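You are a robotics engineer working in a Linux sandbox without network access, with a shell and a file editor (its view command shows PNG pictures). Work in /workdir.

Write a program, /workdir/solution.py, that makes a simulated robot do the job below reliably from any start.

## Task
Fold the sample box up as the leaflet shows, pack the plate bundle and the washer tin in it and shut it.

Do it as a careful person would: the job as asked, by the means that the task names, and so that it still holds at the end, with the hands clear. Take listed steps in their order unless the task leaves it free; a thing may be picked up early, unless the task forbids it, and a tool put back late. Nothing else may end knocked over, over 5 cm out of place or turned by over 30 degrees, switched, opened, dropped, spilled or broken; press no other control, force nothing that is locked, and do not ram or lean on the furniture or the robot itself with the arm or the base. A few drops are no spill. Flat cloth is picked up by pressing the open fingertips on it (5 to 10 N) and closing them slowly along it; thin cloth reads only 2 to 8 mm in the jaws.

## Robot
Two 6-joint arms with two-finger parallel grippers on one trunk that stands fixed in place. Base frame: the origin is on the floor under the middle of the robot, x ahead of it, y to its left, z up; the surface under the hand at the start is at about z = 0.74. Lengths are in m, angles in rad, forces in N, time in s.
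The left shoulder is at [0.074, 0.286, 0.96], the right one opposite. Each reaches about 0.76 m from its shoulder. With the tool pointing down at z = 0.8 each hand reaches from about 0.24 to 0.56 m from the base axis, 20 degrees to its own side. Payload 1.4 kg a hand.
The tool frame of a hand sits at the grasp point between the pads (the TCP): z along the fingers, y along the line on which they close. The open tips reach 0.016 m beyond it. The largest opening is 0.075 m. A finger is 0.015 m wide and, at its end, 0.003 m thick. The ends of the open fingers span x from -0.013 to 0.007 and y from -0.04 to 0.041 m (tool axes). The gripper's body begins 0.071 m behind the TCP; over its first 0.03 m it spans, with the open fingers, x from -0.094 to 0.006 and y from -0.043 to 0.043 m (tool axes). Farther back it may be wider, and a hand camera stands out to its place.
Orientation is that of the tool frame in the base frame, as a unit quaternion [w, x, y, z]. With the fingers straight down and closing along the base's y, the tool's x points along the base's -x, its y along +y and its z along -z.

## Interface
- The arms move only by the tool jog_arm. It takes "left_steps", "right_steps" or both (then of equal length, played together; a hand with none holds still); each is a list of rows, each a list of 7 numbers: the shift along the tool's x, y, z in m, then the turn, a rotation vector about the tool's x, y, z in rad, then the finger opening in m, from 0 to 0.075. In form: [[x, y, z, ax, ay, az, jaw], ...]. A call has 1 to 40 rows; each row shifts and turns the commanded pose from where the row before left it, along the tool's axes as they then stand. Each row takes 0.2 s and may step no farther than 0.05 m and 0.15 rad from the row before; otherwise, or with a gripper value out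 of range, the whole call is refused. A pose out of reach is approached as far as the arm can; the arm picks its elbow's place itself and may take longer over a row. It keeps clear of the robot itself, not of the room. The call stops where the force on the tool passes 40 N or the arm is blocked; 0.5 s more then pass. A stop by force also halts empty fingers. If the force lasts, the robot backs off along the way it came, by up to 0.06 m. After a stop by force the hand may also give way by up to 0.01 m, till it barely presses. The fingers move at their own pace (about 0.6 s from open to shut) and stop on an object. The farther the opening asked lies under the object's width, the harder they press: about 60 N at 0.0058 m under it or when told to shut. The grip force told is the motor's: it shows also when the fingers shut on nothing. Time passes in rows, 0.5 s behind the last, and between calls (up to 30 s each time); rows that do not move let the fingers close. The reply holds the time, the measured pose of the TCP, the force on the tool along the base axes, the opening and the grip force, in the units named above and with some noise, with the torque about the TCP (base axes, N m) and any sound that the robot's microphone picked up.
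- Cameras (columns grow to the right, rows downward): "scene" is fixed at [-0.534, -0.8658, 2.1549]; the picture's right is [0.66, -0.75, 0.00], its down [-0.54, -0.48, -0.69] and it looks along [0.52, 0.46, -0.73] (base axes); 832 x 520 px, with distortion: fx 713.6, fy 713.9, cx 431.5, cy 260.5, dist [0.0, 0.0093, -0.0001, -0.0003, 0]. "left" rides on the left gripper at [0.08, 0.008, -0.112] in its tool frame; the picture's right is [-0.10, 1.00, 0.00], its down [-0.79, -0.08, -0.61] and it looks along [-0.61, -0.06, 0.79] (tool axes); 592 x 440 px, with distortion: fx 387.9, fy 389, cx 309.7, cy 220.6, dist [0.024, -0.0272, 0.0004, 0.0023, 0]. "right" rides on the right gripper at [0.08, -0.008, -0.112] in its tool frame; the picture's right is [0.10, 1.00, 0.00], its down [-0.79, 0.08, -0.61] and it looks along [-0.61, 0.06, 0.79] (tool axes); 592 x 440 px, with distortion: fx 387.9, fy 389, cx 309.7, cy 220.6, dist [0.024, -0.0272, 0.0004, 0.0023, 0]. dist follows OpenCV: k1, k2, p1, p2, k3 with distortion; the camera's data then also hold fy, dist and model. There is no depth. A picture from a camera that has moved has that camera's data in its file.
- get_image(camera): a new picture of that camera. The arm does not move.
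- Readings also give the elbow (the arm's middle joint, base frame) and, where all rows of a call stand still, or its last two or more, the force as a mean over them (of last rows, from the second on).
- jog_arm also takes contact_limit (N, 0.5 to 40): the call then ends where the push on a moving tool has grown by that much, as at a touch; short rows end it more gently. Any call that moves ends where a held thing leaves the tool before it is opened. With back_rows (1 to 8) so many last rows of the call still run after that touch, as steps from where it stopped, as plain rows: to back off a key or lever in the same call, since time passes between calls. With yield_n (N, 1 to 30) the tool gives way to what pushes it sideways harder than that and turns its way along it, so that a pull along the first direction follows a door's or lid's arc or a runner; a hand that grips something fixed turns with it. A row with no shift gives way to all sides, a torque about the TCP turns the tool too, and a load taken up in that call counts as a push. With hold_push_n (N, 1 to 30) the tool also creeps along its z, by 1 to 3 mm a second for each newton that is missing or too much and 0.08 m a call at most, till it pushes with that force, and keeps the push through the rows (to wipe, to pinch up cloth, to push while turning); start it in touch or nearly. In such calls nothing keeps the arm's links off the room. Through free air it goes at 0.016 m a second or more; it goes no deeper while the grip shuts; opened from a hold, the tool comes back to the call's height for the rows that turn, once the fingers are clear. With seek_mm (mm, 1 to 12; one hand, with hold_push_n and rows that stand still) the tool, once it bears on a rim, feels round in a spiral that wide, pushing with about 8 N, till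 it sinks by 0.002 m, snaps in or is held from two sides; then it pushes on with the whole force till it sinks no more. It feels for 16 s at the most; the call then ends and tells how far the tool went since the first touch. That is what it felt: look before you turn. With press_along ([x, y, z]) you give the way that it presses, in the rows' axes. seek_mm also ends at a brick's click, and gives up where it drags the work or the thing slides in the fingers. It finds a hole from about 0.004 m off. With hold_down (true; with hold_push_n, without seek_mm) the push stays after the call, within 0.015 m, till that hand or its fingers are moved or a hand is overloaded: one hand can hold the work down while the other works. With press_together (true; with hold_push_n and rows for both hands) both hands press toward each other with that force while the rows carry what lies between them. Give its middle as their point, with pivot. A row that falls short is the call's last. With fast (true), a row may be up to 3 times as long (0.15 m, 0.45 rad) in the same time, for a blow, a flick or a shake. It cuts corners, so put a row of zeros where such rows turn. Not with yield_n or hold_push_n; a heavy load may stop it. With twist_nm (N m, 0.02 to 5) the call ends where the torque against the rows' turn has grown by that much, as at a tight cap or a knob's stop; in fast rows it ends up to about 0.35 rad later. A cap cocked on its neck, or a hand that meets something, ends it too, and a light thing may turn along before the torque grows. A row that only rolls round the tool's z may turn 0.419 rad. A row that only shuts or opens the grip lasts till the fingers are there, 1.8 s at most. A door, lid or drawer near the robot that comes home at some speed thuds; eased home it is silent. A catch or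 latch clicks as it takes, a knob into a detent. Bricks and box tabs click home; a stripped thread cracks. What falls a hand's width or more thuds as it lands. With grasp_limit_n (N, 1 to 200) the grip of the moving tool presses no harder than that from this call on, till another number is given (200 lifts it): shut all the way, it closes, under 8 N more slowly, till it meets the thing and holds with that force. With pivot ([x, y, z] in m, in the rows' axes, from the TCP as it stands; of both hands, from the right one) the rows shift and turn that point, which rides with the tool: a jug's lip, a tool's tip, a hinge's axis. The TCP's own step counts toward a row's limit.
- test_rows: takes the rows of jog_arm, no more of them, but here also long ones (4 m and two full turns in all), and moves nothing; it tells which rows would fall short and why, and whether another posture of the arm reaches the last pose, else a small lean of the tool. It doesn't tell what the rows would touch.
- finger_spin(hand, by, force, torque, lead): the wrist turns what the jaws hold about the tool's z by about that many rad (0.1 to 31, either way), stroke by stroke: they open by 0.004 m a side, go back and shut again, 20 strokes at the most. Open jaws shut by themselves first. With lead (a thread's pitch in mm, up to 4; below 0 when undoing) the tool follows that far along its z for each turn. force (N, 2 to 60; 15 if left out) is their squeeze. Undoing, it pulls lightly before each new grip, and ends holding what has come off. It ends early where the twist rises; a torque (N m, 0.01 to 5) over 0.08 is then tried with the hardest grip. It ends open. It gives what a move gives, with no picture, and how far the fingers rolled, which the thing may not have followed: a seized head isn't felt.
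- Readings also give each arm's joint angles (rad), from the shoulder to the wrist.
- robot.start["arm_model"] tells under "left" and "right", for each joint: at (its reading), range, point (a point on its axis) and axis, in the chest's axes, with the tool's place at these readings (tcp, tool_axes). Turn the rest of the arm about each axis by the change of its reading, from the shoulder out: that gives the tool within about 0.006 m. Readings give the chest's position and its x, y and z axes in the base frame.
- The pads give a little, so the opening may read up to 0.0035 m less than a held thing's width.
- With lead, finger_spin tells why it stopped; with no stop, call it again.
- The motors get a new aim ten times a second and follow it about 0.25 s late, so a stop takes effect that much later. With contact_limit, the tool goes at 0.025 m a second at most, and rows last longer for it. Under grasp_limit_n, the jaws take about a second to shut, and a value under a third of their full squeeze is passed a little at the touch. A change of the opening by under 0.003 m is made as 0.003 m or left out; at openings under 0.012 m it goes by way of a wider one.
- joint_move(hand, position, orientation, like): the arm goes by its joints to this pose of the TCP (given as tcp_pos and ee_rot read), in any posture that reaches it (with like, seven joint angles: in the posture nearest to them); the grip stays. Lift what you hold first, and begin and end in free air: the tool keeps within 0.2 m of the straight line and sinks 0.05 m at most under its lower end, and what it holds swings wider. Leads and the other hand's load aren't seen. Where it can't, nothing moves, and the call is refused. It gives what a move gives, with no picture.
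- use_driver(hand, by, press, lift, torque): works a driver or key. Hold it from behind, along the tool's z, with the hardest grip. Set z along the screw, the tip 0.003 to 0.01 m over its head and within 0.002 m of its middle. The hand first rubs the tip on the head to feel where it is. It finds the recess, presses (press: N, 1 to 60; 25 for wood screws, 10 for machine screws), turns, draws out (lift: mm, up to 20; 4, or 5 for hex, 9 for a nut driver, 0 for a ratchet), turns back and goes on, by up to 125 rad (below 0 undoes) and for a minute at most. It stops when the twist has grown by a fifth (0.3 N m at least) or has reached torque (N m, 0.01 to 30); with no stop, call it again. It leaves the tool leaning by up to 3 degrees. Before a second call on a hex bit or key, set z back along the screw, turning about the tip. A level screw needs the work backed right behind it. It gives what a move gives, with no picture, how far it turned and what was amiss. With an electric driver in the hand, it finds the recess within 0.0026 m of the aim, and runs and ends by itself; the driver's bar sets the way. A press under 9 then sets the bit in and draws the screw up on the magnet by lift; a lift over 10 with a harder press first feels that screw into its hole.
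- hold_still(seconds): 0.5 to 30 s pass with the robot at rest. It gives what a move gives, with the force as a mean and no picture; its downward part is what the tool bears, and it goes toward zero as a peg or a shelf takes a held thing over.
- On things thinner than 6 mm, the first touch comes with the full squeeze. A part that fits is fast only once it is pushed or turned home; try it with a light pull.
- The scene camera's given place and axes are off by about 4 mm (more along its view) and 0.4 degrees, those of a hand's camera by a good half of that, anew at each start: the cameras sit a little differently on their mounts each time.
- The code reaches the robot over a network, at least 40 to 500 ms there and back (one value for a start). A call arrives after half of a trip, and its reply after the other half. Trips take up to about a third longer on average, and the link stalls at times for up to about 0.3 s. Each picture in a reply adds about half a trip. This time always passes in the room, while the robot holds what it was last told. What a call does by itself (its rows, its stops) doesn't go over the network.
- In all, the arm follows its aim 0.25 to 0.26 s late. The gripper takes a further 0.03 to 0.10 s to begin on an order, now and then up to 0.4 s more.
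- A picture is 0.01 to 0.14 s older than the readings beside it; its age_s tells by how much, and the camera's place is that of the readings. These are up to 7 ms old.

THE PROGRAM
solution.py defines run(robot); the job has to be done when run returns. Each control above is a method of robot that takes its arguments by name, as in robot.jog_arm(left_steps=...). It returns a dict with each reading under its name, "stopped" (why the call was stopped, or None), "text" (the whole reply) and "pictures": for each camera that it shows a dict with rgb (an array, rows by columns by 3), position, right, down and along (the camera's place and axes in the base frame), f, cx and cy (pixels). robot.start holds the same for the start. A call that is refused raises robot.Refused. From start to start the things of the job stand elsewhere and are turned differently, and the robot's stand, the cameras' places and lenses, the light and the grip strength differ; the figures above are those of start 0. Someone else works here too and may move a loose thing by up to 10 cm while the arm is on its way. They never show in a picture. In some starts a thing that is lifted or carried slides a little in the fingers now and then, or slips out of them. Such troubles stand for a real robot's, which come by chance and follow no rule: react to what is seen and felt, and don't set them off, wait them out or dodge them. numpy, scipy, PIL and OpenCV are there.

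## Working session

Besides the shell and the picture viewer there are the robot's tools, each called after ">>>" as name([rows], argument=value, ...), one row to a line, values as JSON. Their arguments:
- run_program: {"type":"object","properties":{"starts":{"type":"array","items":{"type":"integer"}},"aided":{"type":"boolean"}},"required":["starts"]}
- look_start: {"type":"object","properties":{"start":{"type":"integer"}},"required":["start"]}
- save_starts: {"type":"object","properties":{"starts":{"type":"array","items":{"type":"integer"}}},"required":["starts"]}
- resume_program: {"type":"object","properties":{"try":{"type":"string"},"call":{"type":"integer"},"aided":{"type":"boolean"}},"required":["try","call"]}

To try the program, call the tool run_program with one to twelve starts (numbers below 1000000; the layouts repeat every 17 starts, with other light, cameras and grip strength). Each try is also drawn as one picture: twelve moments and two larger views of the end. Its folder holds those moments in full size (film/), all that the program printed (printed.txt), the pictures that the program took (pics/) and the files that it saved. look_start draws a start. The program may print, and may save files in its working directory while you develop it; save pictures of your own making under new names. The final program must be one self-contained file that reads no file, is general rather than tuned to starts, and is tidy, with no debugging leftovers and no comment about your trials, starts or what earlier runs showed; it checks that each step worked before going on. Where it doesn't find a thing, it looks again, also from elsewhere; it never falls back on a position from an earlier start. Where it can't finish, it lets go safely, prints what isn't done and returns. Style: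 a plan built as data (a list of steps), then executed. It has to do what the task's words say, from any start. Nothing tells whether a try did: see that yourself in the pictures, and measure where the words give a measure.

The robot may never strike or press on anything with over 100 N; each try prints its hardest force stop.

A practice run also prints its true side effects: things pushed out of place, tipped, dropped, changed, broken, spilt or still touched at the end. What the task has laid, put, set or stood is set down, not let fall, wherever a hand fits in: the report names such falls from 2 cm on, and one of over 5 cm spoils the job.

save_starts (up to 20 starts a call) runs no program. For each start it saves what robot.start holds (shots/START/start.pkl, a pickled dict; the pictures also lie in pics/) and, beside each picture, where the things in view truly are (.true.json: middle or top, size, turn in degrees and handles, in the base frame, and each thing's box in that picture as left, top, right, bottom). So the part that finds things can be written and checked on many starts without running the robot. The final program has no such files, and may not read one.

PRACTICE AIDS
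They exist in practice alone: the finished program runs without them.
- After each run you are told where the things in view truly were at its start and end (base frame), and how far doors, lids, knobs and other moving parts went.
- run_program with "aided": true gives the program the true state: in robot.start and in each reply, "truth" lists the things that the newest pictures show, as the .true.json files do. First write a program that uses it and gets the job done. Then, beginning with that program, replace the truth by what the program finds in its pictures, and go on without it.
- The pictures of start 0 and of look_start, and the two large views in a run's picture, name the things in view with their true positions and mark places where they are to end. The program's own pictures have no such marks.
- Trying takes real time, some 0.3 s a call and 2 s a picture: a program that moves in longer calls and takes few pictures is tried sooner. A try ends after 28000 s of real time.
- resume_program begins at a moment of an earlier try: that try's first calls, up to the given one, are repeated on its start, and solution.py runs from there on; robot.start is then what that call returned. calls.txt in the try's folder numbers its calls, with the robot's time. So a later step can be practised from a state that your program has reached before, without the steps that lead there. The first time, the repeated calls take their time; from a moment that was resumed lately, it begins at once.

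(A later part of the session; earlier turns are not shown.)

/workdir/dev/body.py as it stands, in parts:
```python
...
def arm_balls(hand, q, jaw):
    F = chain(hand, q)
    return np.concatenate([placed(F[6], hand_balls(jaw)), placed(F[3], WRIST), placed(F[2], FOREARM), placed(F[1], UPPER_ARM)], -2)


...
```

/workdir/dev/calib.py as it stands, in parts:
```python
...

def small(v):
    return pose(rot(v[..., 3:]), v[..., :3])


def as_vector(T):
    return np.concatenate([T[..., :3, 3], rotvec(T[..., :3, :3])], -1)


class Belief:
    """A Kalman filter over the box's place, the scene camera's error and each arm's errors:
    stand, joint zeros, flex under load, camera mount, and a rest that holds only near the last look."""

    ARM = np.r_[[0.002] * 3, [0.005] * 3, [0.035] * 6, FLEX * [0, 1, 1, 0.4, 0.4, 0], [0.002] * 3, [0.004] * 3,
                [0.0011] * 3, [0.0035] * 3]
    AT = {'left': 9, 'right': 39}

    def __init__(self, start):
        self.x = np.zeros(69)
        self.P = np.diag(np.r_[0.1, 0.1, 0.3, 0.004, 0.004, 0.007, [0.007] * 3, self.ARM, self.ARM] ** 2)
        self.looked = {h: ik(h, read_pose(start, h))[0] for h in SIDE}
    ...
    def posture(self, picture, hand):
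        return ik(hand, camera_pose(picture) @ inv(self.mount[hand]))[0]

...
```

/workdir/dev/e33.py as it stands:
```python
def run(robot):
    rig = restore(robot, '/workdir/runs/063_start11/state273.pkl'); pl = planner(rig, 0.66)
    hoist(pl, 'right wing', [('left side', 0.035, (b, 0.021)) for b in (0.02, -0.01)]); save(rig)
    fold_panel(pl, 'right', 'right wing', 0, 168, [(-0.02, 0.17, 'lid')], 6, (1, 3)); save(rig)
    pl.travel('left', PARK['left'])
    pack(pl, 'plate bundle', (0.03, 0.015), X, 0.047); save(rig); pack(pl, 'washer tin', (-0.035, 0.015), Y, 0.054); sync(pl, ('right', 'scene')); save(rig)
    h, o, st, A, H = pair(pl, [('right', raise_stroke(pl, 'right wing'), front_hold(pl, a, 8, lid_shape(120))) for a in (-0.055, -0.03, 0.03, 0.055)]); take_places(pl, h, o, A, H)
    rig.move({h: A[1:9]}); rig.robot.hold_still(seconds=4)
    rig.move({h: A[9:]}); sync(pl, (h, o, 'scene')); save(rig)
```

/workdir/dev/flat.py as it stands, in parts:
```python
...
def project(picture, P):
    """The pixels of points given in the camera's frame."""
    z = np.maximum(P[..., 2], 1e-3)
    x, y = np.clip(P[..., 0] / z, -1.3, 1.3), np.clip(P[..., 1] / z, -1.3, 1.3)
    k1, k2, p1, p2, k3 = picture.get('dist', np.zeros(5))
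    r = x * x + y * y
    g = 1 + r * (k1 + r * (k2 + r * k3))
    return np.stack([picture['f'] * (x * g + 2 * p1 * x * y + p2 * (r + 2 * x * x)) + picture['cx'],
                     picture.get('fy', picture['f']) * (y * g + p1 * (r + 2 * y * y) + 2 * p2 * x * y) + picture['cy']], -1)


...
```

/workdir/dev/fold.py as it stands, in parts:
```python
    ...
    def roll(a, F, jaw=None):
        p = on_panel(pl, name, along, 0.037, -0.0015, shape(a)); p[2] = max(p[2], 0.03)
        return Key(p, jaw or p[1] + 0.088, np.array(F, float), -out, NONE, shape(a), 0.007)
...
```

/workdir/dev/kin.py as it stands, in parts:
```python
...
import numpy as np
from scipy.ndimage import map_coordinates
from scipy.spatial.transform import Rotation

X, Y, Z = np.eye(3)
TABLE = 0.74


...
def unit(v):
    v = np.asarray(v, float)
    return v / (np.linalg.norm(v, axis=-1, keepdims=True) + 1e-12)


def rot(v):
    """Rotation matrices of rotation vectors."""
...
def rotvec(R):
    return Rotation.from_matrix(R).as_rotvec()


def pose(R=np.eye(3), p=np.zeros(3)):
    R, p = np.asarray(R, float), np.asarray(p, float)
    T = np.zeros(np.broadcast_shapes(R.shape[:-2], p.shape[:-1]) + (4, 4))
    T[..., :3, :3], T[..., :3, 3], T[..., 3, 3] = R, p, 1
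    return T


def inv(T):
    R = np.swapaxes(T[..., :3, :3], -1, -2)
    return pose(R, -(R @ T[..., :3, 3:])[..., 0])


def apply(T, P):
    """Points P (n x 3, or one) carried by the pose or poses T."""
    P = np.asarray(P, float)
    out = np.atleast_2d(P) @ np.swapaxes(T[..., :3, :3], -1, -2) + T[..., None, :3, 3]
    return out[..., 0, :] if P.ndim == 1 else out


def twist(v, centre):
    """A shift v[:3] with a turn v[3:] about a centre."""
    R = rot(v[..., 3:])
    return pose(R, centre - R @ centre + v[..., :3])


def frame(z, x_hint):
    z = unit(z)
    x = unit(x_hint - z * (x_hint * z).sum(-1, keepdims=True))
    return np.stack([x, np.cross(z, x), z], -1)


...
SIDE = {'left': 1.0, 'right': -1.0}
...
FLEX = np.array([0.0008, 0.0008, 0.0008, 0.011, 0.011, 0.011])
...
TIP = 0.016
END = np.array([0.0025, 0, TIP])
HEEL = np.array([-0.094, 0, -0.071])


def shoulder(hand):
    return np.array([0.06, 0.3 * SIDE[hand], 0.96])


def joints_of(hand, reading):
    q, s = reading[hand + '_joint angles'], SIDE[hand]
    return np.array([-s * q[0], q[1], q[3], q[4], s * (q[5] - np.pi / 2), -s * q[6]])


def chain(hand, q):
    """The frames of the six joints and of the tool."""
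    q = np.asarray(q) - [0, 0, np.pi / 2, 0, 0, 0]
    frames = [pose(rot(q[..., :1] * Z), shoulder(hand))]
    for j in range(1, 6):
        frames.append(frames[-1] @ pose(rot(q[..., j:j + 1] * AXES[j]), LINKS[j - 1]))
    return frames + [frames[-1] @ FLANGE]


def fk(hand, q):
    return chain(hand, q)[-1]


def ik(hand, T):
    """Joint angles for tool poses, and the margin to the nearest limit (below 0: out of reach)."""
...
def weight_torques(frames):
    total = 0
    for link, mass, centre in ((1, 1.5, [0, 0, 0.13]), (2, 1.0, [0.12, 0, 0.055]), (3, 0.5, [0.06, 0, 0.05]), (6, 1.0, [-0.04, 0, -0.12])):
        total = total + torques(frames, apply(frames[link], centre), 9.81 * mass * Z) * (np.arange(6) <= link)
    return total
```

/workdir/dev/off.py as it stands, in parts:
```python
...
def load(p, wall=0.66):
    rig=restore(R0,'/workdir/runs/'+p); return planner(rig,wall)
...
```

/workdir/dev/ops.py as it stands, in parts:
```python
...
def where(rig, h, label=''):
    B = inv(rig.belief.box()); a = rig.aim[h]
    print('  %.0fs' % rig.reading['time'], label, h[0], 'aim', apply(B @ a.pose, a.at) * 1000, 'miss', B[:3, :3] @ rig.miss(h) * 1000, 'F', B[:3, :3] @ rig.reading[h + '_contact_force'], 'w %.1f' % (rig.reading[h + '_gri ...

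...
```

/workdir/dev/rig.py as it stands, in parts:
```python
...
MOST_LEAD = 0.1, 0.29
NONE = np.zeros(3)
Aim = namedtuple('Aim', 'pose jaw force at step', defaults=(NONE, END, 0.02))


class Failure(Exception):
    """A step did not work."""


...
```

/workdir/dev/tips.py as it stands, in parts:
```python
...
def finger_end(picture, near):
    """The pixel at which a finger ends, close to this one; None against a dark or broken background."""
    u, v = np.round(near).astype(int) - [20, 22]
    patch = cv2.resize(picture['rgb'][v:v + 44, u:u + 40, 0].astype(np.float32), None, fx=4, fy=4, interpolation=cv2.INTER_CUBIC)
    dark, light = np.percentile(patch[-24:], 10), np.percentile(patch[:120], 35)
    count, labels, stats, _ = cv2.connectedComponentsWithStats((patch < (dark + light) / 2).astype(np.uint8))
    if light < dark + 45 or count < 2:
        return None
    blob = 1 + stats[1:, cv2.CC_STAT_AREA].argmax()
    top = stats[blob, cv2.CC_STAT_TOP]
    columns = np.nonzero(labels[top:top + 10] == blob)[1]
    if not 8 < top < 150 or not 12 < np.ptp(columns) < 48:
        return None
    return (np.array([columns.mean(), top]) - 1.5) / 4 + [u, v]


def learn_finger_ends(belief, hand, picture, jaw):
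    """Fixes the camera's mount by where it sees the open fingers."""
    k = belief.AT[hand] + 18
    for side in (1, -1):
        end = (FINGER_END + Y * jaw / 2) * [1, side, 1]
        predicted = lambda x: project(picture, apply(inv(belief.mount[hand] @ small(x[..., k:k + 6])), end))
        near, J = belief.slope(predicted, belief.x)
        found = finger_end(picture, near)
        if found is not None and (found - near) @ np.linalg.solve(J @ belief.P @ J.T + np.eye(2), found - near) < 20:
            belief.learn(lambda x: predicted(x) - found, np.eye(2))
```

View /workdir/v/m.png

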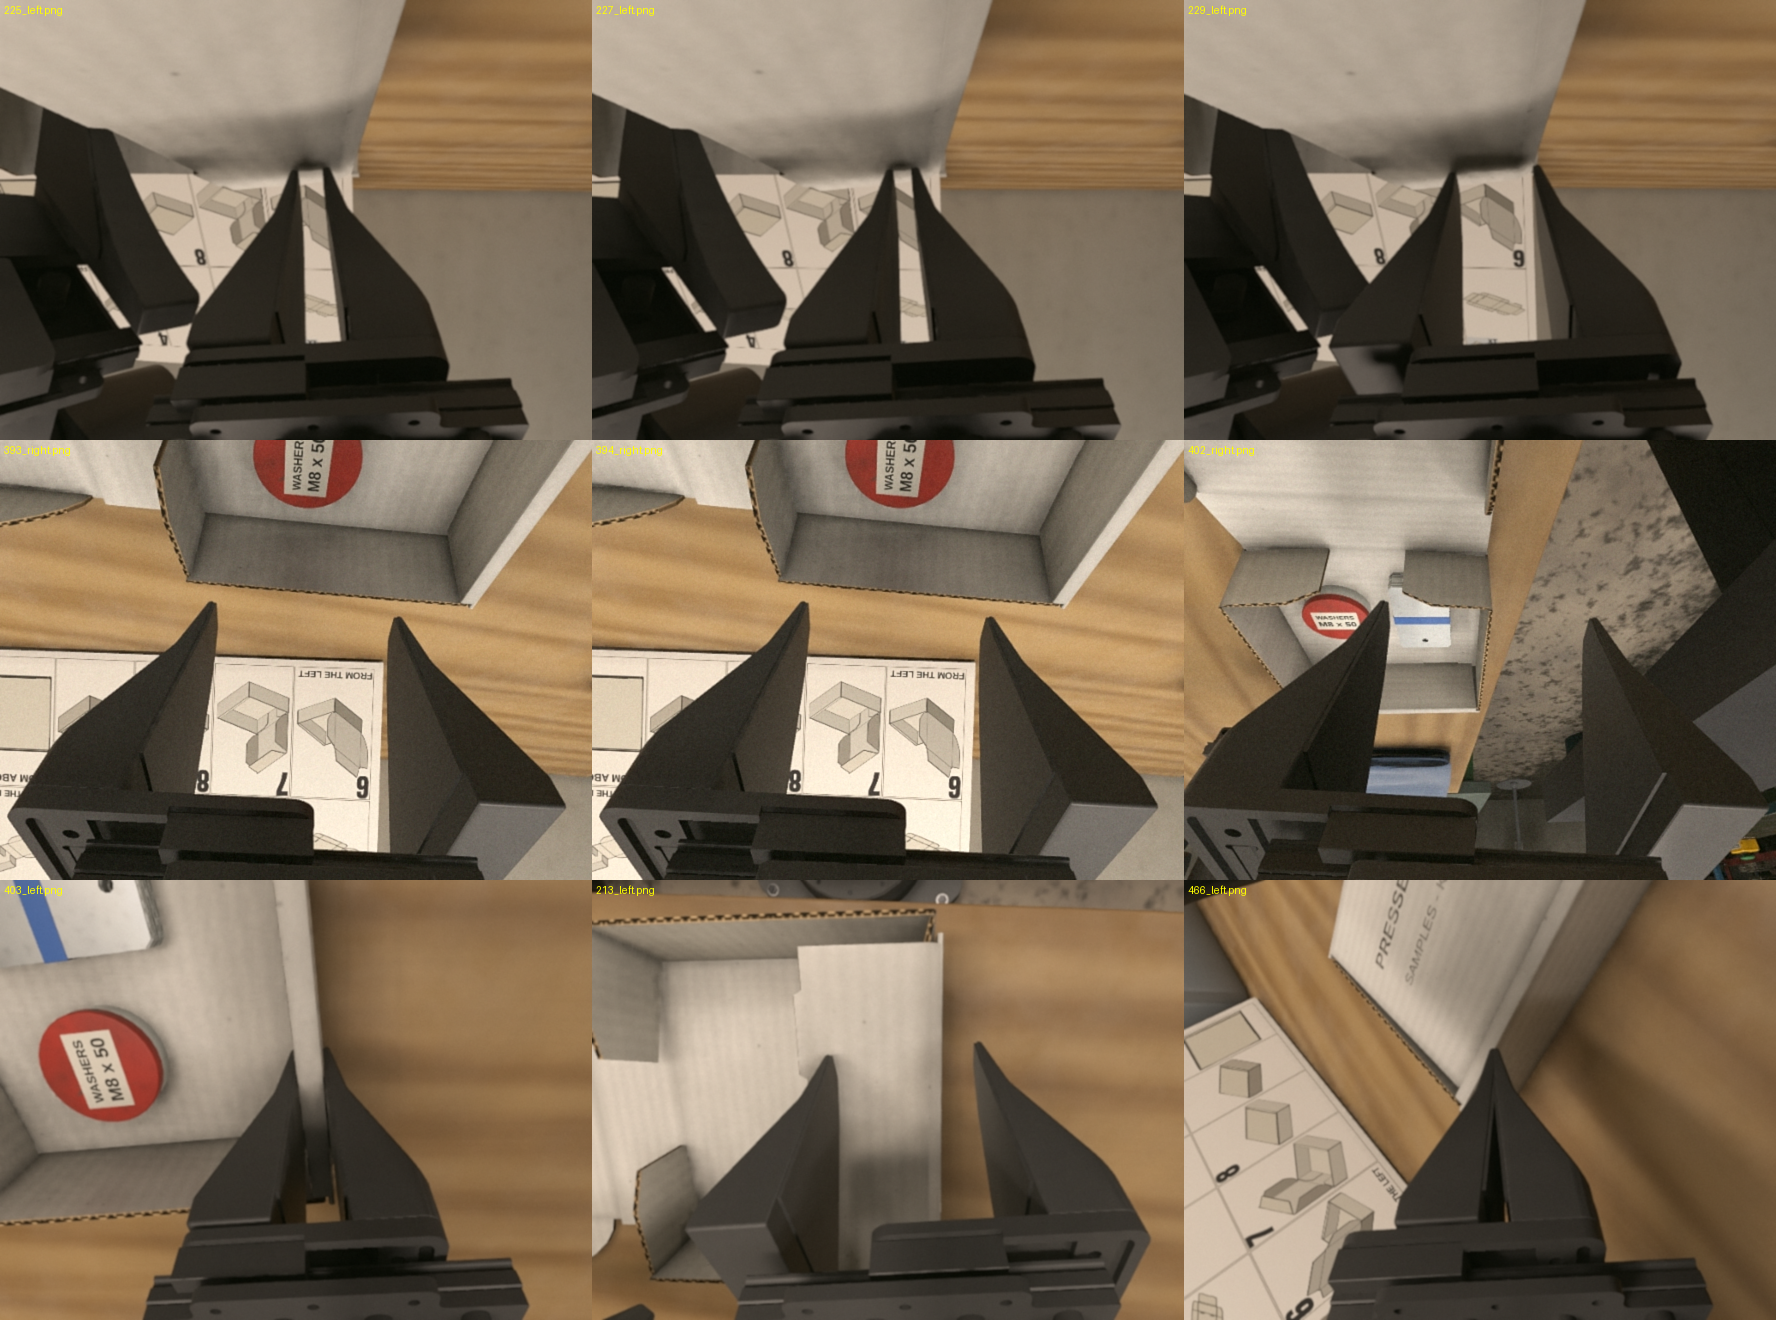

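```bash
mkdir -p /workdir/src && cd /workdir/src && cp ../dev/kin.py 01_kin.py && cp ../dev/body.py 02_body.py && python3 - <<'E'
s=open('01_kin.py').read()
s=s.replace("from scipy.ndimage import map_coordinates\n","from scipy.ndimage import distance_transform_edt, map_coordinates\n")
s=s.replace("TABLE = 0.74\n","NONE = np.zeros(3)\nTABLE = 0.74\n\n\nclass Failure(Exception):\n    \"\"\"A step did not work.\"\"\"\n")
s=s.replace('''def frame(z, x_hint):''','''def small(v):
    return pose(rot(v[..., 3:]), v[..., :3])


def as_vector(T):
    return np.concatenate([T[..., :3, 3], rotvec(T[..., :3, :3])], -1)


def on_table(place):
    """The poses of things that lie at (x, y, yaw)."""
    place = np.asarray(place, float)
    return pose(rot(place[..., 2:3] * Z), place[..., :1] * X + place[..., 1:2] * Y + TABLE * Z)


def grid(*axes):
    return np.stack(np.meshgrid(*axes, indexing='ij'), -1).reshape(-1, len(axes))


def frame(z, x_hint):''')
s=s.replace("HEEL = np.array([-0.094, 0, -0.071])\n","")
a=s.index("def joints_of"); b=s.index("def chain")
s=s[:a]+s[b:]
open('01_kin.py','w').write(s)
E
cat > 03_card.py <<'E'


# ---------------------------------------------------------------- the box
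# Its frame has the origin in the middle of the base, y toward the lid and x toward the robot.

CARD = 0.003
Panel = namedtuple('Panel', 'parent hinge out outline')


def flat_blank():
    """Each panel with a point of its crease, the way from there to its far edge, and its outline (drawn in mm)."""
    def both(half):
        return half + [(-x, y) for x, y in half[::-1]]

    drawn = {'base': (None, (0, 0), (0, 1), both([(86.5, -81.6), (86.5, 81.6)])),
             'front wall': ('base', (0, -81.6), (0, -1), both([(87.5, -81.6), (87.5, -136.7)])),
             'wall top': ('front wall', (0, -136.7), (0, -1), both([(86, -136.7), (84.6, -143.3)])),
             'inner wall': ('wall top', (0, -143.3), (0, -1), both([(84.6, -143.3), (81.3, -198.2), (65, -198.2),
                                                                    (62.5, -201.5), (33.5, -201.5), (31, -198.2)])),
             'back wall': ('base', (0, 81.6), (0, 1), both([(83.3, 81.6), (83.3, 136.6)])),
             'lid': ('back wall', (0, 136.6), (0, 1), both([(83.3, 136.6), (83.3, 289.6)])),
             'flap': ('lid', (0, 289.6), (0, 1), both([(77.5, 289.6), (66, 336)]))}
    side = [(86.5, -78.2), (141.8, -78.2), (141.8, 78.2), (86.5, 78.2)]
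    wing = [(82.2, 143.5), (90, 145), (98, 150.5), (108, 159), (116, 170), (129.5, 194), (129.5, 265), (82.2, 282.5)]
    ear = [(89.5, 78.2), (89.5, 138.3), (131, 138.3), (140.3, 119.5), (140.3, 78.2)]
    for s, which in ((1, 'near'), (-1, 'far')):
        drawn[which + ' side'] = 'base', (86.5 * s, 0), (s, 0), np.multiply(side, (s, 1))
        drawn[which + ' wing'] = 'lid', (82.2 * s, 213), (s, 0), np.multiply(wing, (s, 1))
        for e, end in ((-1, 'front'), (1, 'back')):
            drawn['%s %s ear' % (which, end)] = which + ' side', (114.9 * s, 78.2 * e), (0, e), np.multiply(ear, (s, e))
    return {name: Panel(parent, np.r_[np.array(hinge) / 1000, CARD / 2], np.r_[out, 0.0], np.array(outline) / 1000)
            for name, (parent, hinge, out, outline) in drawn.items()}


PANELS = flat_blank()
CREASES = list(PANELS)[1:]
FRONT = ('front wall', 'wall top', 'inner wall')


def crease_axis(name):
    return np.cross(PANELS[name].out, Z)


def width(name):
    panel = PANELS[name]
    return 0.057 if name == 'inner wall' else ((panel.outline - panel.hinge[:2]) @ panel.out[:2]).max()


def panel_poses(shape):
    """For each panel, what carries its points from the flat blank to the box folded by {crease: degrees};
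    the panel named under 'held' stays on the table."""
    poses = {'base': np.eye(4)}
    for name in CREASES:
        R = rot(np.radians(shape.get(name, 0.0))[..., None] * crease_axis(name))
        poses[name] = poses[PANELS[name].parent] @ pose(R, PANELS[name].hinge - R @ PANELS[name].hinge)
    back = inv(poses[shape.get('held', 'base')])
    return {name: back @ T for name, T in poses.items()}


def stacked_poses(shape):
    return np.stack(np.broadcast_arrays(*panel_poses(shape).values()), -3)


def panel_blocks(box, shape):
    blocks = []
    for name, T in panel_poses(shape).items():
        low, high = PANELS[name].outline.min(0), PANELS[name].outline.max(0)
        blocks.append((box @ T @ pose(p=np.r_[(low + high) / 2, CARD / 2]), np.r_[(high - low) / 2, CARD / 2]))
    return blocks


def blank_drawing():
    """The flat blank at 0.5 mm a cell, each panel filled with its number."""
    drawing = np.full((1400, 1400), -1, np.int32)
    for number, panel in enumerate(PANELS.values()):
        cv2.fillPoly(drawing, [np.round(panel.outline * 2000 + 700).astype(np.int32)], number)
    return drawing


DRAWING = blank_drawing()


def panel_at(points):
    cells = np.clip(points[..., :2] * 2000 + 700.5, 0, 1399).astype(int)
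    return DRAWING[cells[..., 1], cells[..., 0]]


def outline_points(step):
    """Points along all panels' outlines: where, which way is out, whose they are, and whether the edge is a cut one."""
    found = []
    for number, panel in enumerate(PANELS.values()):
        corners, following = panel.outline, np.roll(panel.outline, -1, 0)
        sense = np.sign((corners[:, 0] * following[:, 1] - corners[:, 1] * following[:, 0]).sum())
        for a, b in zip(corners, following):
            count = int(np.linalg.norm(b - a) / step)
            out = sense * np.cross(np.r_[unit(b - a), 0], Z)
            found += [(np.r_[a + (b - a) * (i + 0.5) / count, CARD / 2], out, number) for i in range(count)]
    points, outs, owners = (np.array(column) for column in zip(*found))
    return points, outs, owners, panel_at(points + 0.001 * outs) < 0


EDGE, EDGE_OUT, EDGE_OWNER, EDGE_CUT = outline_points(0.007)


def box_outline(shape):
    """The outline points of the folded box, in its frame."""
    return (stacked_poses(shape)[EDGE_OWNER] @ np.c_[EDGE, np.ones(len(EDGE))][..., None])[:, :3, 0]
E
cat > 04_belief.py <<'E'


# ---------------------------------------------------------------- what is known about the arms, the cameras and the box

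def read_pose(reading, hand):
    w, x, y, z = reading[hand + '_ee_rot']
    return pose(Rotation.from_quat([x, y, z, w]).as_matrix(), reading[hand + '_tcp_pos'])


def camera_pose(picture):
    return pose(frame(picture['along'], np.asarray(picture['right'])), picture['position'])


def slope(function, x):
    values = function(np.vstack([x, x + 1e-6 * np.eye(len(x))]))
    return values[0], (values[1:] - values[0]).T / 1e-6


class Belief:
    """A Kalman filter over the box's place, each arm's errors (stand, joint zeros, flex under load, camera mount, and
    a rest that holds only near the last look) and the box's creases."""

    ARM = np.r_[[0.002] * 3, [0.005] * 3, [0.035] * 6, FLEX * [0, 1, 1, 0.4, 0.4, 0], [0.002] * 3, [0.004] * 3,
                [0.0011] * 3, [0.0035] * 3]
    AT = {'left': 3, 'right': 33, 'creases': 63}

    def __init__(self, start):
        self.x = np.zeros(63 + len(CREASES))
        self.P = np.diag(np.r_[0.1, 0.1, 0.3, self.ARM, self.ARM, [0.005] * len(CREASES)] ** 2)
        self.looked = {h: ik(h, read_pose(start, h))[0] for h in SIDE}
        self.mount = {h: inv(read_pose(start, h)) @ camera_pose(start['pictures'][h]) for h in SIDE}
        self.sense = 1.0

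    @property
    def shape(self):
        return dict(zip(CREASES, np.degrees(self.x[self.AT['creases']:])))

    def box(self, x=None):
        """The box's pose; with the lid to the robot's left, its frame is a mirrored one."""
        return on_table((self.x if x is None else x)[..., :3]) * [self.sense, 1, 1, 1]

    def nearness(self, hand, q):
        return np.exp(-np.linalg.norm((q - self.looked[hand]) * [1, 1, 1, 0.7, 0.7, 0.3], axis=-1) / 0.8)

    def tool(self, hand, q, x=None):
        """Where the tool truly is when the joints read q."""
        p = (self.x if x is None else x)[..., self.AT[hand]:]
        T = fk(hand, q + p[..., 6:12] - (FLEX + p[..., 12:18]) * weight_torques(chain(hand, q)))
        return twist(p[..., :6], shoulder(hand)) @ T @ small(p[..., 24:30] * self.nearness(hand, q)[..., None])

    def joints(self, hand, T):
        """The readings at which the tool truly has the pose T, and their margin to the limits."""
        aim = T
        for _ in range(3):
            q = ik(hand, aim)[0]
            aim = aim @ inv(self.tool(hand, q)) @ T
        return ik(hand, aim)

    def lens(self, hand, x=None):
        """A hand's camera in its tool's frame."""
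        return self.mount[hand] @ small((self.x if x is None else x)[..., self.AT[hand] + 18:self.AT[hand] + 24])

    def camera(self, hand, q, x=None):
        return self.tool(hand, q, x) @ self.lens(hand, x)

    def view(self, hand, q, x=None):
        """The box's pose in a camera's frame."""
        return inv(self.camera(hand, q, x)) @ self.box(x)

    def move_on(self, hand, q):
        """Lets the local rest fade for a look from a new posture."""
        k, near = slice(self.AT[hand] + 24, self.AT[hand] + 30), min(self.nearness(hand, q), 0.97)
        self.x[k] *= near
        self.P[k] *= near
        self.P[:, k] *= near
        self.P[k, k] += np.diag((1 - near ** 2) * self.ARM[24:] ** 2)
        self.looked[hand] = q

    def loosen(self, shift, turn, bend=0.0):
        """The box may have moved and its creases may have given."""
        self.P += np.diag(np.r_[shift, shift, turn, np.zeros(60), [bend] * len(CREASES)] ** 2)

    def reset(self, indices, values, spread):
        self.x[indices], self.P[indices], self.P[:, indices] = values, 0, 0
        self.P[indices, indices] = np.square(spread)

    def place(self, place, shift=0.015, turn=0.05):
        self.reset([0, 1, 2], place, [shift, shift, turn])

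    def assume(self, shape, spread=0.07):
        self.reset([self.AT['creases'] + CREASES.index(name) for name in shape], np.radians(list(shape.values())), spread)

    def difference(self, hand, q, view, creases):
        """The function of the state that tells how far a camera's view and the creases are from these."""
        return lambda x: np.concatenate([as_vector(inv(view) @ self.view(hand, q, x)), x[..., self.AT['creases']:] - creases], -1)

    def spread(self, hand, q):
        """The covariance of a camera's view of the box and of the creases."""
        J = slope(self.difference(hand, q, self.view(hand, q), 0.0), self.x)[1]
        return J @ self.P @ J.T

    def learn(self, function, information):
        """Takes in that function(state) is zero, with this inverse covariance."""
        x = self.x
        for _ in range(3):
            miss, J = slope(function, x)
            gain = self.P @ J.T @ information @ np.linalg.inv(np.eye(len(miss)) + J @ self.P @ J.T @ information)
            x = self.x - gain @ (miss + J @ (self.x - x))
        self.x, P = x, self.P - gain @ J @ self.P
        self.P = (P + P.T) / 2
E
cat > 05_sight.py <<'E'


# ---------------------------------------------------------------- pictures

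def project(picture, P):
    """The pixels of points given in the camera's frame."""
    z = np.maximum(P[..., 2], 1e-3)
    x, y = np.clip(P[..., 0] / z, -1.3, 1.3), np.clip(P[..., 1] / z, -1.3, 1.3)
    k1, k2, p1, p2, k3 = picture.get('dist', np.zeros(5))
    r = x * x + y * y
    g = 1 + r * (k1 + r * (k2 + r * k3))
    return np.stack([picture['f'] * (x * g + 2 * p1 * x * y + p2 * (r + 2 * x * x)) + picture['cx'],
                     picture.get('fy', picture['f']) * (y * g + p1 * (r + 2 * y * y) + 2 * p2 * x * y) + picture['cy']], -1)


def pick(image, pixels):
    """An image's values at the nearest pixels."""
    cells = (pixels + 0.5).astype(int)
    return image[np.clip(cells[..., 1], 0, image.shape[0] - 1), np.clip(cells[..., 0], 0, image.shape[1] - 1)]


def ramp(value, low, high):
    return np.clip((value - low) / (high - low), 0, 1)


def unhidden(picture, balls, lens=None, jaw=0.0):
    """The pixels that neither these balls (in the camera's frame) hide nor the gripper that carries the camera."""
    free = np.ones(picture['rgb'].shape[:2], np.uint8)
    balls = balls[balls[:, 2] > 0.03]
    for ball, pixel in zip(balls, project(picture, balls[:, :3])):
        radius = picture['f'] * (ball[3] + 0.004) * np.linalg.norm(ball[:3]) / ball[2] ** 2
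        if np.abs(ball[:2]).max() < 1.3 * ball[2]:
            cv2.circle(free, (int(pixel[0]), int(pixel[1])), int(radius), 0, -1)
    if lens is not None:
        finger = np.vstack([grid([0.008, -0.01], [-0.001, 0.004], [0.017]), grid([0.008], [-0.001, 0.019], [-0.071]),
                            grid([-0.09], [-0.001, 0.017], [-0.062]), [0.008, 0.016, -0.045]]) + Y * jaw / 2
        for part in (finger, finger * [1, -1, 1], grid([0.008, -0.09], [-0.056, 0.056], [-0.069, -0.09])):
            cv2.fillConvexPoly(free, cv2.convexHull(project(picture, apply(inv(lens), part)).astype(np.int32)), 0)
    free = cv2.erode(free, np.ones((13, 13), np.uint8))
    free[:3] = free[-3:] = free[:, :3] = free[:, -3:] = 0
    return free > 0


def white_of(picture):
    """The colour of the card, as that of a picture's bluest bright pixels."""
    rgb = cv2.blur(picture['rgb'], (5, 5)).reshape(-1, 3)
    return np.median(rgb[rgb.min(1) >= np.percentile(rgb.min(1), 97)], 0)


class Sight:
    """A picture, with what its colours say: card (+1) or wood (-1), blue, red, and how card-like each pixel is."""

    def __init__(self, belief, name, picture, free, white):
        self.belief, self.name, self.picture, self.free = belief, name, picture, free
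        self.q = None if name == 'scene' else ik(name, camera_pose(picture) @ inv(belief.mount[name]))[0]
        rgb = cv2.GaussianBlur(picture['rgb'].astype(np.float32), (0, 0), 0.9)
        r, g, b = np.moveaxis(np.log((rgb + 10) / (white + 10)).astype(np.float32), -1, 0)
        red, blue = ramp(r - g, 0.45, 0.7), ramp(b - r, 0.25, 0.5)
        wood = ramp(r - b, 0.3, 0.45) * (1 - red) * ramp(r, -1.2, -1.0)
        card = ramp(np.abs(r - b), 0.35, 0.2) * ramp(g, -1.15, -0.95)
        self.layers = {'plain': (card - wood) * free, 'red': red * free, 'blue': blue * free}
        self.likeness = 0.5 * g - np.abs(r - b)

    def camera(self):
        return camera_pose(self.picture) if self.q is None else self.belief.camera(self.name, self.q)

    def pixels(self, points):
        return project(self.picture, apply(inv(self.camera()), points))

    def match(self, pattern, places):
        """How well a pattern [(layer, points, weight)] is seen at each of these places (x, y, yaw)."""
        views, scores = (inv(self.camera()) @ on_table(places)).astype(np.float32), np.zeros(len(places))
        for first in range(0, len(places), 2000):
            part = slice(first, first + 2000)
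            for layer, points, weight in pattern:
                scores[part] += weight * pick(self.layers[layer], project(self.picture, apply(views[part], points))).sum(1)
        return scores


def best_place(sights, patterns, places):
    scores = sum(sight.match(pattern, places) for sight, pattern in zip(sights, patterns))
    return places[scores.argmax()], scores.max()


def around(place, reach, step, turn, turn_step):
    shifts = np.arange(-reach, reach + step / 2, step)
    return place + grid(shifts, shifts, np.arange(-turn, turn + turn_step / 2, turn_step))


# ---------------------------------------------------------------- seeing the fingers

FINGER_END = np.array([0.0057, 0.0021, TIP])


def finger_end(picture, near):
    """The pixel at which a finger ends, close to this one; None against a dark or broken background."""
    u, v = np.round(near).astype(int) - [20, 22]
    patch = cv2.resize(picture['rgb'][v:v + 44, u:u + 40, 0].astype(np.float32), None, fx=4, fy=4, interpolation=cv2.INTER_CUBIC)
    dark, light = np.percentile(patch[-24:], 10), np.percentile(patch[:120], 35)
    count, labels, stats, _ = cv2.connectedComponentsWithStats((patch < (dark + light) / 2).astype(np.uint8))
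    if light < dark + 45 or count < 2:
        return None
    blob = 1 + stats[1:, cv2.CC_STAT_AREA].argmax()
    top = stats[blob, cv2.CC_STAT_TOP]
    columns = np.nonzero(labels[top:top + 10] == blob)[1]
    if not 8 < top < 150 or not 12 < np.ptp(columns) < 48:
        return None
    return (np.array([columns.mean(), top]) - 1.5) / 4 + [u, v]


def learn_finger_ends(belief, hand, picture, jaw):
    """Fixes the camera's mount by where it sees the open fingers."""
    for side in (1, -1):
        def predicted(x):
            return project(picture, apply(inv(belief.lens(hand, x)), (FINGER_END + Y * jaw / 2) * [1, side, 1]))
        near, J = slope(predicted, belief.x)
        found = finger_end(picture, near)
        if found is not None and (found - near) @ np.linalg.solve(J @ belief.P @ J.T + np.eye(2), found - near) < 20:
            belief.learn(lambda x: predicted(x) - found, np.eye(2))


# ---------------------------------------------------------------- seeing the box

Edges = namedtuple('Edges', 'pixels normals shown lone')
Fit = namedtuple('Fit', 'view creases information found shown')


def edge_points(view, shape):
    """The outline points on the faces that a camera sees, and the ways out and along there, in its frame."""
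    poses = view[..., None, :, :] @ stacked_poses(shape)
    R, p = poses[..., EDGE_OWNER, :3, :3], poses[..., EDGE_OWNER, :3, 3]
    points, out, along = ((R @ v[..., None])[..., 0] for v in (EDGE, EDGE_OUT, np.cross(EDGE_OUT, Z)))
    points, normal = points + p, R[..., 2]
    return points - CARD / 2 * normal * np.sign((normal * points).sum(-1, keepdims=True)), out, along, poses


def first_hits(poses, rays, skipped):
    """How deep each ray first meets a panel other than the one with its number in skipped."""
    depth = np.full(rays.shape[:-1], np.inf)
    for number in range(len(PANELS)):
        T = inv(poses[..., number, :, :])
        ways, eye = rays @ np.swapaxes(T[..., :3, :3], -1, -2), T[..., None, :3, 3]
        t = (CARD / 2 - eye[..., 2]) / np.where(np.abs(ways[..., 2]) < 1e-9, 1e-9, ways[..., 2])
        hit = (panel_at(eye + t[..., None] * ways) == number) & (t > 0) & (skipped != number)
        depth = np.where(hit, np.minimum(depth, t), depth)
    return depth


def box_edges(sight, view, shape):
    """Where the outline points should show as a step from card to something else: to the brown cut face or,
    if lone, to what lies behind the box."""
    points, out, along, poses = edge_points(view, shape)
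    pixels, f, depth = project(sight.picture, points), sight.picture['f'], np.maximum(points[..., 2], 1e-3)
    tangent = project(sight.picture, points + 0.001 * along) - pixels
    normals = unit(np.stack([tangent[..., 1], -tangent[..., 0]], -1))
    opening = ((project(sight.picture, points + 0.001 * out) - pixels) * normals).sum(-1)
    normals *= np.sign(opening)[..., None]
    rays, aside = points / depth[..., None], np.concatenate([normals, 0 * depth[..., None]], -1) / f
    inner, outer = (first_hits(poses, rays + k * aside, EDGE_OWNER) for k in (-2, 3))
    brown = EDGE_CUT & (-(out * unit(points)).sum(-1) * CARD * f / depth > 1.5)
    clear = pick(sight.free, pixels) & (depth > 0.04) & (np.abs(opening) > 0.25) & (np.minimum(inner, outer) > depth - 0.002)
    return Edges(pixels, normals, clear & (brown | np.isinf(outer)), clear & np.isinf(outer))


def steps_along(sight, edges, used, reach):
    """For the used edge points: how far out the strongest step away from card lies, and how strong it is."""
    s = np.arange(-reach - 1.5, reach + 1.51, 0.5)
    pixels = edges.pixels[used, None] + edges.normals[used, None] * s[:, None]
    profile, free = map_coordinates(sight.likeness, [pixels[..., 1], pixels[..., 0]], order=1, mode='nearest'), pick(sight.free, pixels)
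    step, s = (profile[:, :-6] - profile[:, 6:]) * (free[:, :-6] & free[:, 6:]), s[3:-3]
    i, k = np.arange(len(step)), (step * (1 - 0.5 * np.abs(s) / reach)).argmax(1)
    k = np.clip(k, 1, len(s) - 2)
    a, b, c = step[i, k - 1], step[i, k], step[i, k + 1]
    return s[k] + 0.25 * np.clip((a - c) / np.minimum(a - 2 * b + c, -1e-6), -4, 4), b


def box_pattern(sight, view, shape):
    """Points just inside and just outside the box's outline as a camera sees it, for Sight.match."""
    whole = Sight.__new__(Sight)
    whole.picture, whole.free = sight.picture, np.ones((1, 1), bool)
    lone = np.flatnonzero(box_edges(whole, view, shape).lone)[::2]
    points, out = (v[lone] for v in edge_points(view, shape)[:2])
    mirror = [sight.belief.sense, 1, 1]
    return [('plain', apply(inv(view), points + k * 0.008 * out) * mirror, -k) for k in (-1, 1)]


def fit_box(sight, unsure=()):
    """Fits the camera's view of the box and the creases to the edges in a picture, leaving out the unsure panels."""
    belief = sight.belief
    view, creases, spread = belief.view(sight.name, sight.q), np.radians(list(belief.shape.values())), belief.spread(sight.name, sight.q)
    prior, change = np.linalg.inv(2 * spread), np.zeros(len(spread))
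    trusted = ~np.isin(EDGE_OWNER, [number for number, name in enumerate(PANELS) if name in unsure])
    doubt = np.sqrt(spread[0, 0] + spread[1, 1] + 0.04 * spread[5, 5])

    def state(d):
        return view @ small(d[..., :6]), dict(zip(CREASES, np.degrees(creases + d[..., 6:]).T))

    if doubt > 0.008:
        places = around(belief.x[:3], min(2.5 * doubt, 0.06), 0.005, min(2.5 * np.sqrt(spread[5, 5]), 0.2), 0.025)
        place = best_place([sight], [box_pattern(sight, view, belief.shape)], places)[0]
        change[:6] = as_vector(inv(belief.box()) @ belief.box(place))
    first = np.clip(2 * doubt * sight.picture['f'] / np.linalg.norm(view[:3, 3]), 8, 16)
    for reach in (first, first, 6, 5, 3, 3):
        edges = box_edges(sight, *state(change))
        shown = edges.shown & trusted
        misses, strength = steps_along(sight, edges, shown, reach)
        used, misses = np.flatnonzero(shown)[strength > 0.12], misses[strength > 0.12]
        if len(used) < 12:
            return None
        J = slope(lambda d: (project(sight.picture, edge_points(*state(d))[0][:, used]) * edges.normals[used]).sum(-1), change)[1]
        d = np.zeros(len(change))
        for scale in (reach, reach / 2, reach / 3, max(reach / 5, 1.0)):
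            weights = np.where(EDGE_CUT[used], 1, 0.3) / (1 + ((misses - J @ d) / scale) ** 2) ** 2 / max(1, reach / 4) ** 2 / 2
            information = J.T @ (weights[:, None] * J)
            d = np.linalg.solve(information + prior, J.T @ (weights * misses) - prior @ change)
        change += d
    found = np.zeros(len(EDGE), bool)
    found[used] = np.abs(misses - J @ d) < 2
    return Fit(state(change)[0], creases + change[6:], information, found, shown)


def shape_scores(sight, view, shapes):
    """How well the edges of each of many shapes {crease: array} are seen."""
    edges = box_edges(sight, view, shapes)
    profile = np.stack([pick(sight.likeness, edges.pixels + s * edges.normals) for s in np.arange(-4.5, 4.6, 1.5)])
    return ((ramp((profile[:-2] - profile[2:]).max(0), 0.08, 0.25) - 0.55) * edges.shown).sum(-1)


def likeliest_shape(sights, views, choices):
    """Of the choices {crease: array} for some creases, the one that the pictures bear out best."""
    shape, count = sights[0].belief.shape, len(next(iter(choices.values())))
    scores = np.concatenate([sum(shape_scores(sight, view, {**shape, **{name: a[first:first + 40] for name, a in choices.items()}})
                                 for sight, view in zip(sights, views)) for first in range(0, count, 40)])
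    return {name: a[scores.argmax()] for name, a in choices.items()}


# ---------------------------------------------------------------- seeing the things to pack

Item = namedtuple('Item', 'across length weight turns pattern spot closing')


def ring(radius, z):
    turns = np.linspace(0, 2 * np.pi, 20, endpoint=False)
    return np.c_[radius * np.cos(turns), radius * np.sin(turns), np.full(20, z)]


def plate_pattern():
    band, body = grid([-0.003, 0.003], np.linspace(-0.021, 0.021, 5), [0.014]), grid([-0.037, -0.011, 0.011, 0.037], [-0.021, 0, 0.021], [0.012])
    beside = np.vstack([grid([-0.033, -0.015, 0.015, 0.033], [-0.029, 0.029], [0.009]), grid([-0.046, 0.046], [-0.016, 0.016], [0.009])])
    return [('blue', band, 0.6 / len(band)), ('plain', body, 0.25 / len(body)), ('blue', body, -0.6 / len(body)), ('plain', beside, -0.15 / len(beside))]


ITEMS = {'plate bundle': Item(0.047, 0.08, 3.8, np.arange(0, np.pi, 0.26), plate_pattern(), (0.031, 0.01), X),
         'washer tin': Item(0.054, 0.054, 1.0, [0.0], [('red', ring(0.024, 0.014), 0.05), ('red', ring(0.032, 0.014), -0.05)], (-0.034, 0.01), Y)}


def spot_item(name, sights, near=None):
    """Where one of these pictures shows an item, anywhere or near a place; None if none does."""
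    item, best = ITEMS[name], (0.55, None)
    xs, ys = (np.arange(0.12, 0.8, 0.006), np.arange(-0.65, 0.65, 0.006)) if near is None else near[:2, None] + np.arange(-0.13, 0.13, 0.004)
    for sight in sights:
        layer, middles = item.pattern[0][0], grid(xs, ys)
        seeds = cv2.dilate(sight.layers[layer], np.ones((5, 5)))
        points = np.c_[middles, np.full(len(middles), TABLE + 0.014)] + item.pattern[0][1][2] * [1, 1, 0]
        middles = middles[pick(seeds, sight.pixels(points)) > 0.5]
        if len(middles):
            places = np.vstack([np.c_[middles, np.full(len(middles), turn)] for turn in item.turns])
            place = best_place([sight], [item.pattern], places)[0]
            places = around(place, 0.008, 0.001, 0.2 * (len(item.turns) > 1), 0.025)
            scores = sight.match(item.pattern, places)
            if scores.max() > best[0]:
                best = scores.max(), places[scores > scores.max() - 0.02].mean(0)
    return best[1]
E
cat > /tmp/t.py <<'E'
import glob,pickle,json,time
src=''.join(open(f).read() for f in sorted(glob.glob('/workdir/src/0[1-5]*.py'))); exec(src)
np.set_printoptions(precision=3,suppress=True)
print(len(EDGE), EDGE_CUT.sum())
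tiles=[]
for s in range(17):
    st=pickle.load(open(f'/workdir/shots/{s}/start.pkl','rb')); t={}
    for c in ('scene','left','right'):
        j=json.load(open(f'/workdir/shots/{s}/pics/000_{c}.true.json'))
        for x in (j['things'] if isinstance(j,dict) else j): t[x['name']]=x
    b=Belief(st); pic=st['pictures']['scene']; t0=time.time()
    balls=np.vstack([arm_balls(h,ik(h,read_pose(st,h))[0],0.075) for h in SIDE]); balls[:,:3]=apply(inv(camera_pose(pic)),balls[:,:3])
    S=Sight(b,'scene',pic,unhidden(pic,balls),white_of(pic))
    b.x[:3]=0.4,0.1,0; pat=box_pattern(S,inv(S.camera())@b.box(),{})
    p,sc=best_place([S],[pat],grid(np.arange(0.2,0.62,0.012),np.arange(-0.3,0.4,0.012),np.arange(0,6.28,0.07)))
    t1=time.time(); x=t['sample box']
    out=[]
    for n in ITEMS:
        q=spot_item(n,[S]); out.append(None if q is None else np.r_[(q[:2]-t[n]['centre'][:2])*1000,(np.degrees(q[2])-t[n]['yaw']+90)%180-90].round())
    print(s,white_of(pic),len(pat[0][1]),'%.0f'%sc,(p[:2]-x['centre'][:2])*1000,'%.0f'%((np.degrees(p[2])-x['yaw']+180)%360-180),out,'%.1f %.1f'%(t1-t0,time.time()-t1))
    L=S.layers; im=np.stack([127+127*L['plain']]*3,-1); im[L['red']>.5]=(255,0,0); im[L['blue']>.5]=(0,0,255); tiles.append(cv2.resize(im.astype(np.uint8),(416,260)))
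tiles+= [tiles[0]*0]*3
cv2.imwrite('/workdir/v/m.png',np.vstack([np.hstack(tiles[i:i+4]) for i in range(0,20,4)])[...,::-1])
E
python3 /tmp/t.py
```

```text
772 270
0 [223. 217. 201.] 99 45 [-4.  3.] -2 [array([-13.,  -1.,  -1.]), None] 1.5 0.1
1 [213. 197. 179.] 117 124 [5. 6.] -1 [None, None] 1.5 0.1
2 [241. 229. 221.] 121 146 [-3.  3.] -1 [array([-2.,  3.,  0.]), array([ -1.,   2., -79.])] 1.7 0.0
3 [195. 187. 183.] 120 113 [9. 5.] 2 [array([ 7., 14.,  2.]), array([  7.,  10., -78.])] 1.7 0.0
4 [233. 233. 224.] 120 120 [-4. -3.] -1 [array([-2.,  0., -3.]), array([ 0.,  2., 82.])] 2.1 0.1
5 [226. 223. 215.] 117 179 [ 0. -8.] -1 [array([-212., -183.,  -36.]), array([ -4., -11., -88.])] 1.9 0.1
6 [247. 242. 236.] 3 5 [185. 147.] -105 [None, None] 0.2 0.1
7 [210. 209. 197.] 120 123 [ 1. -4.] 1 [array([4., 4., 3.]), None] 1.9 0.1
8 [212. 199. 186.] 117 74 [-2.  3.] -2 [None, None] 1.8 0.1
9 [219. 217. 205.] 117 137 [ 8. -3.] -2 [array([ 3.,  0., -0.]), array([  1.,  -0., -86.])] 1.7 0.1
10 [254. 254. 254.] 119 96 [ 10. -10.] -1 [array([14., -2.,  3.]), array([12., -2., 81.])] 1.7 0.1
11 [254. 253. 247.] 109 150 [6. 9.] 0 [None, array([ 10.,   7., -61.])] 1.7 0.0
12 [214. 209. 194.] 29 32 [ 20. -12.] 0 [None, None] 0.5 0.1
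13 [238. 238. 238.] 121 101 [11. 26.] -2 [None, array([  5.,  13., -86.])] 2.1 0.0
14 [204. 194. 179.] 15 14 [ -83. -294.] -172 [None, None] 0.3 0.1
15 [209. 201. 190.] 121 182 [6. 0.] -0 [array([11.,  1., -0.]), None] 2.2 0.1
16 [231. 209. 182.] 118 123 [ 1. 14.] -2 [array([-1., 11., -1.]), array([ -1.,  10., -66.])] 1.8 0.0
```

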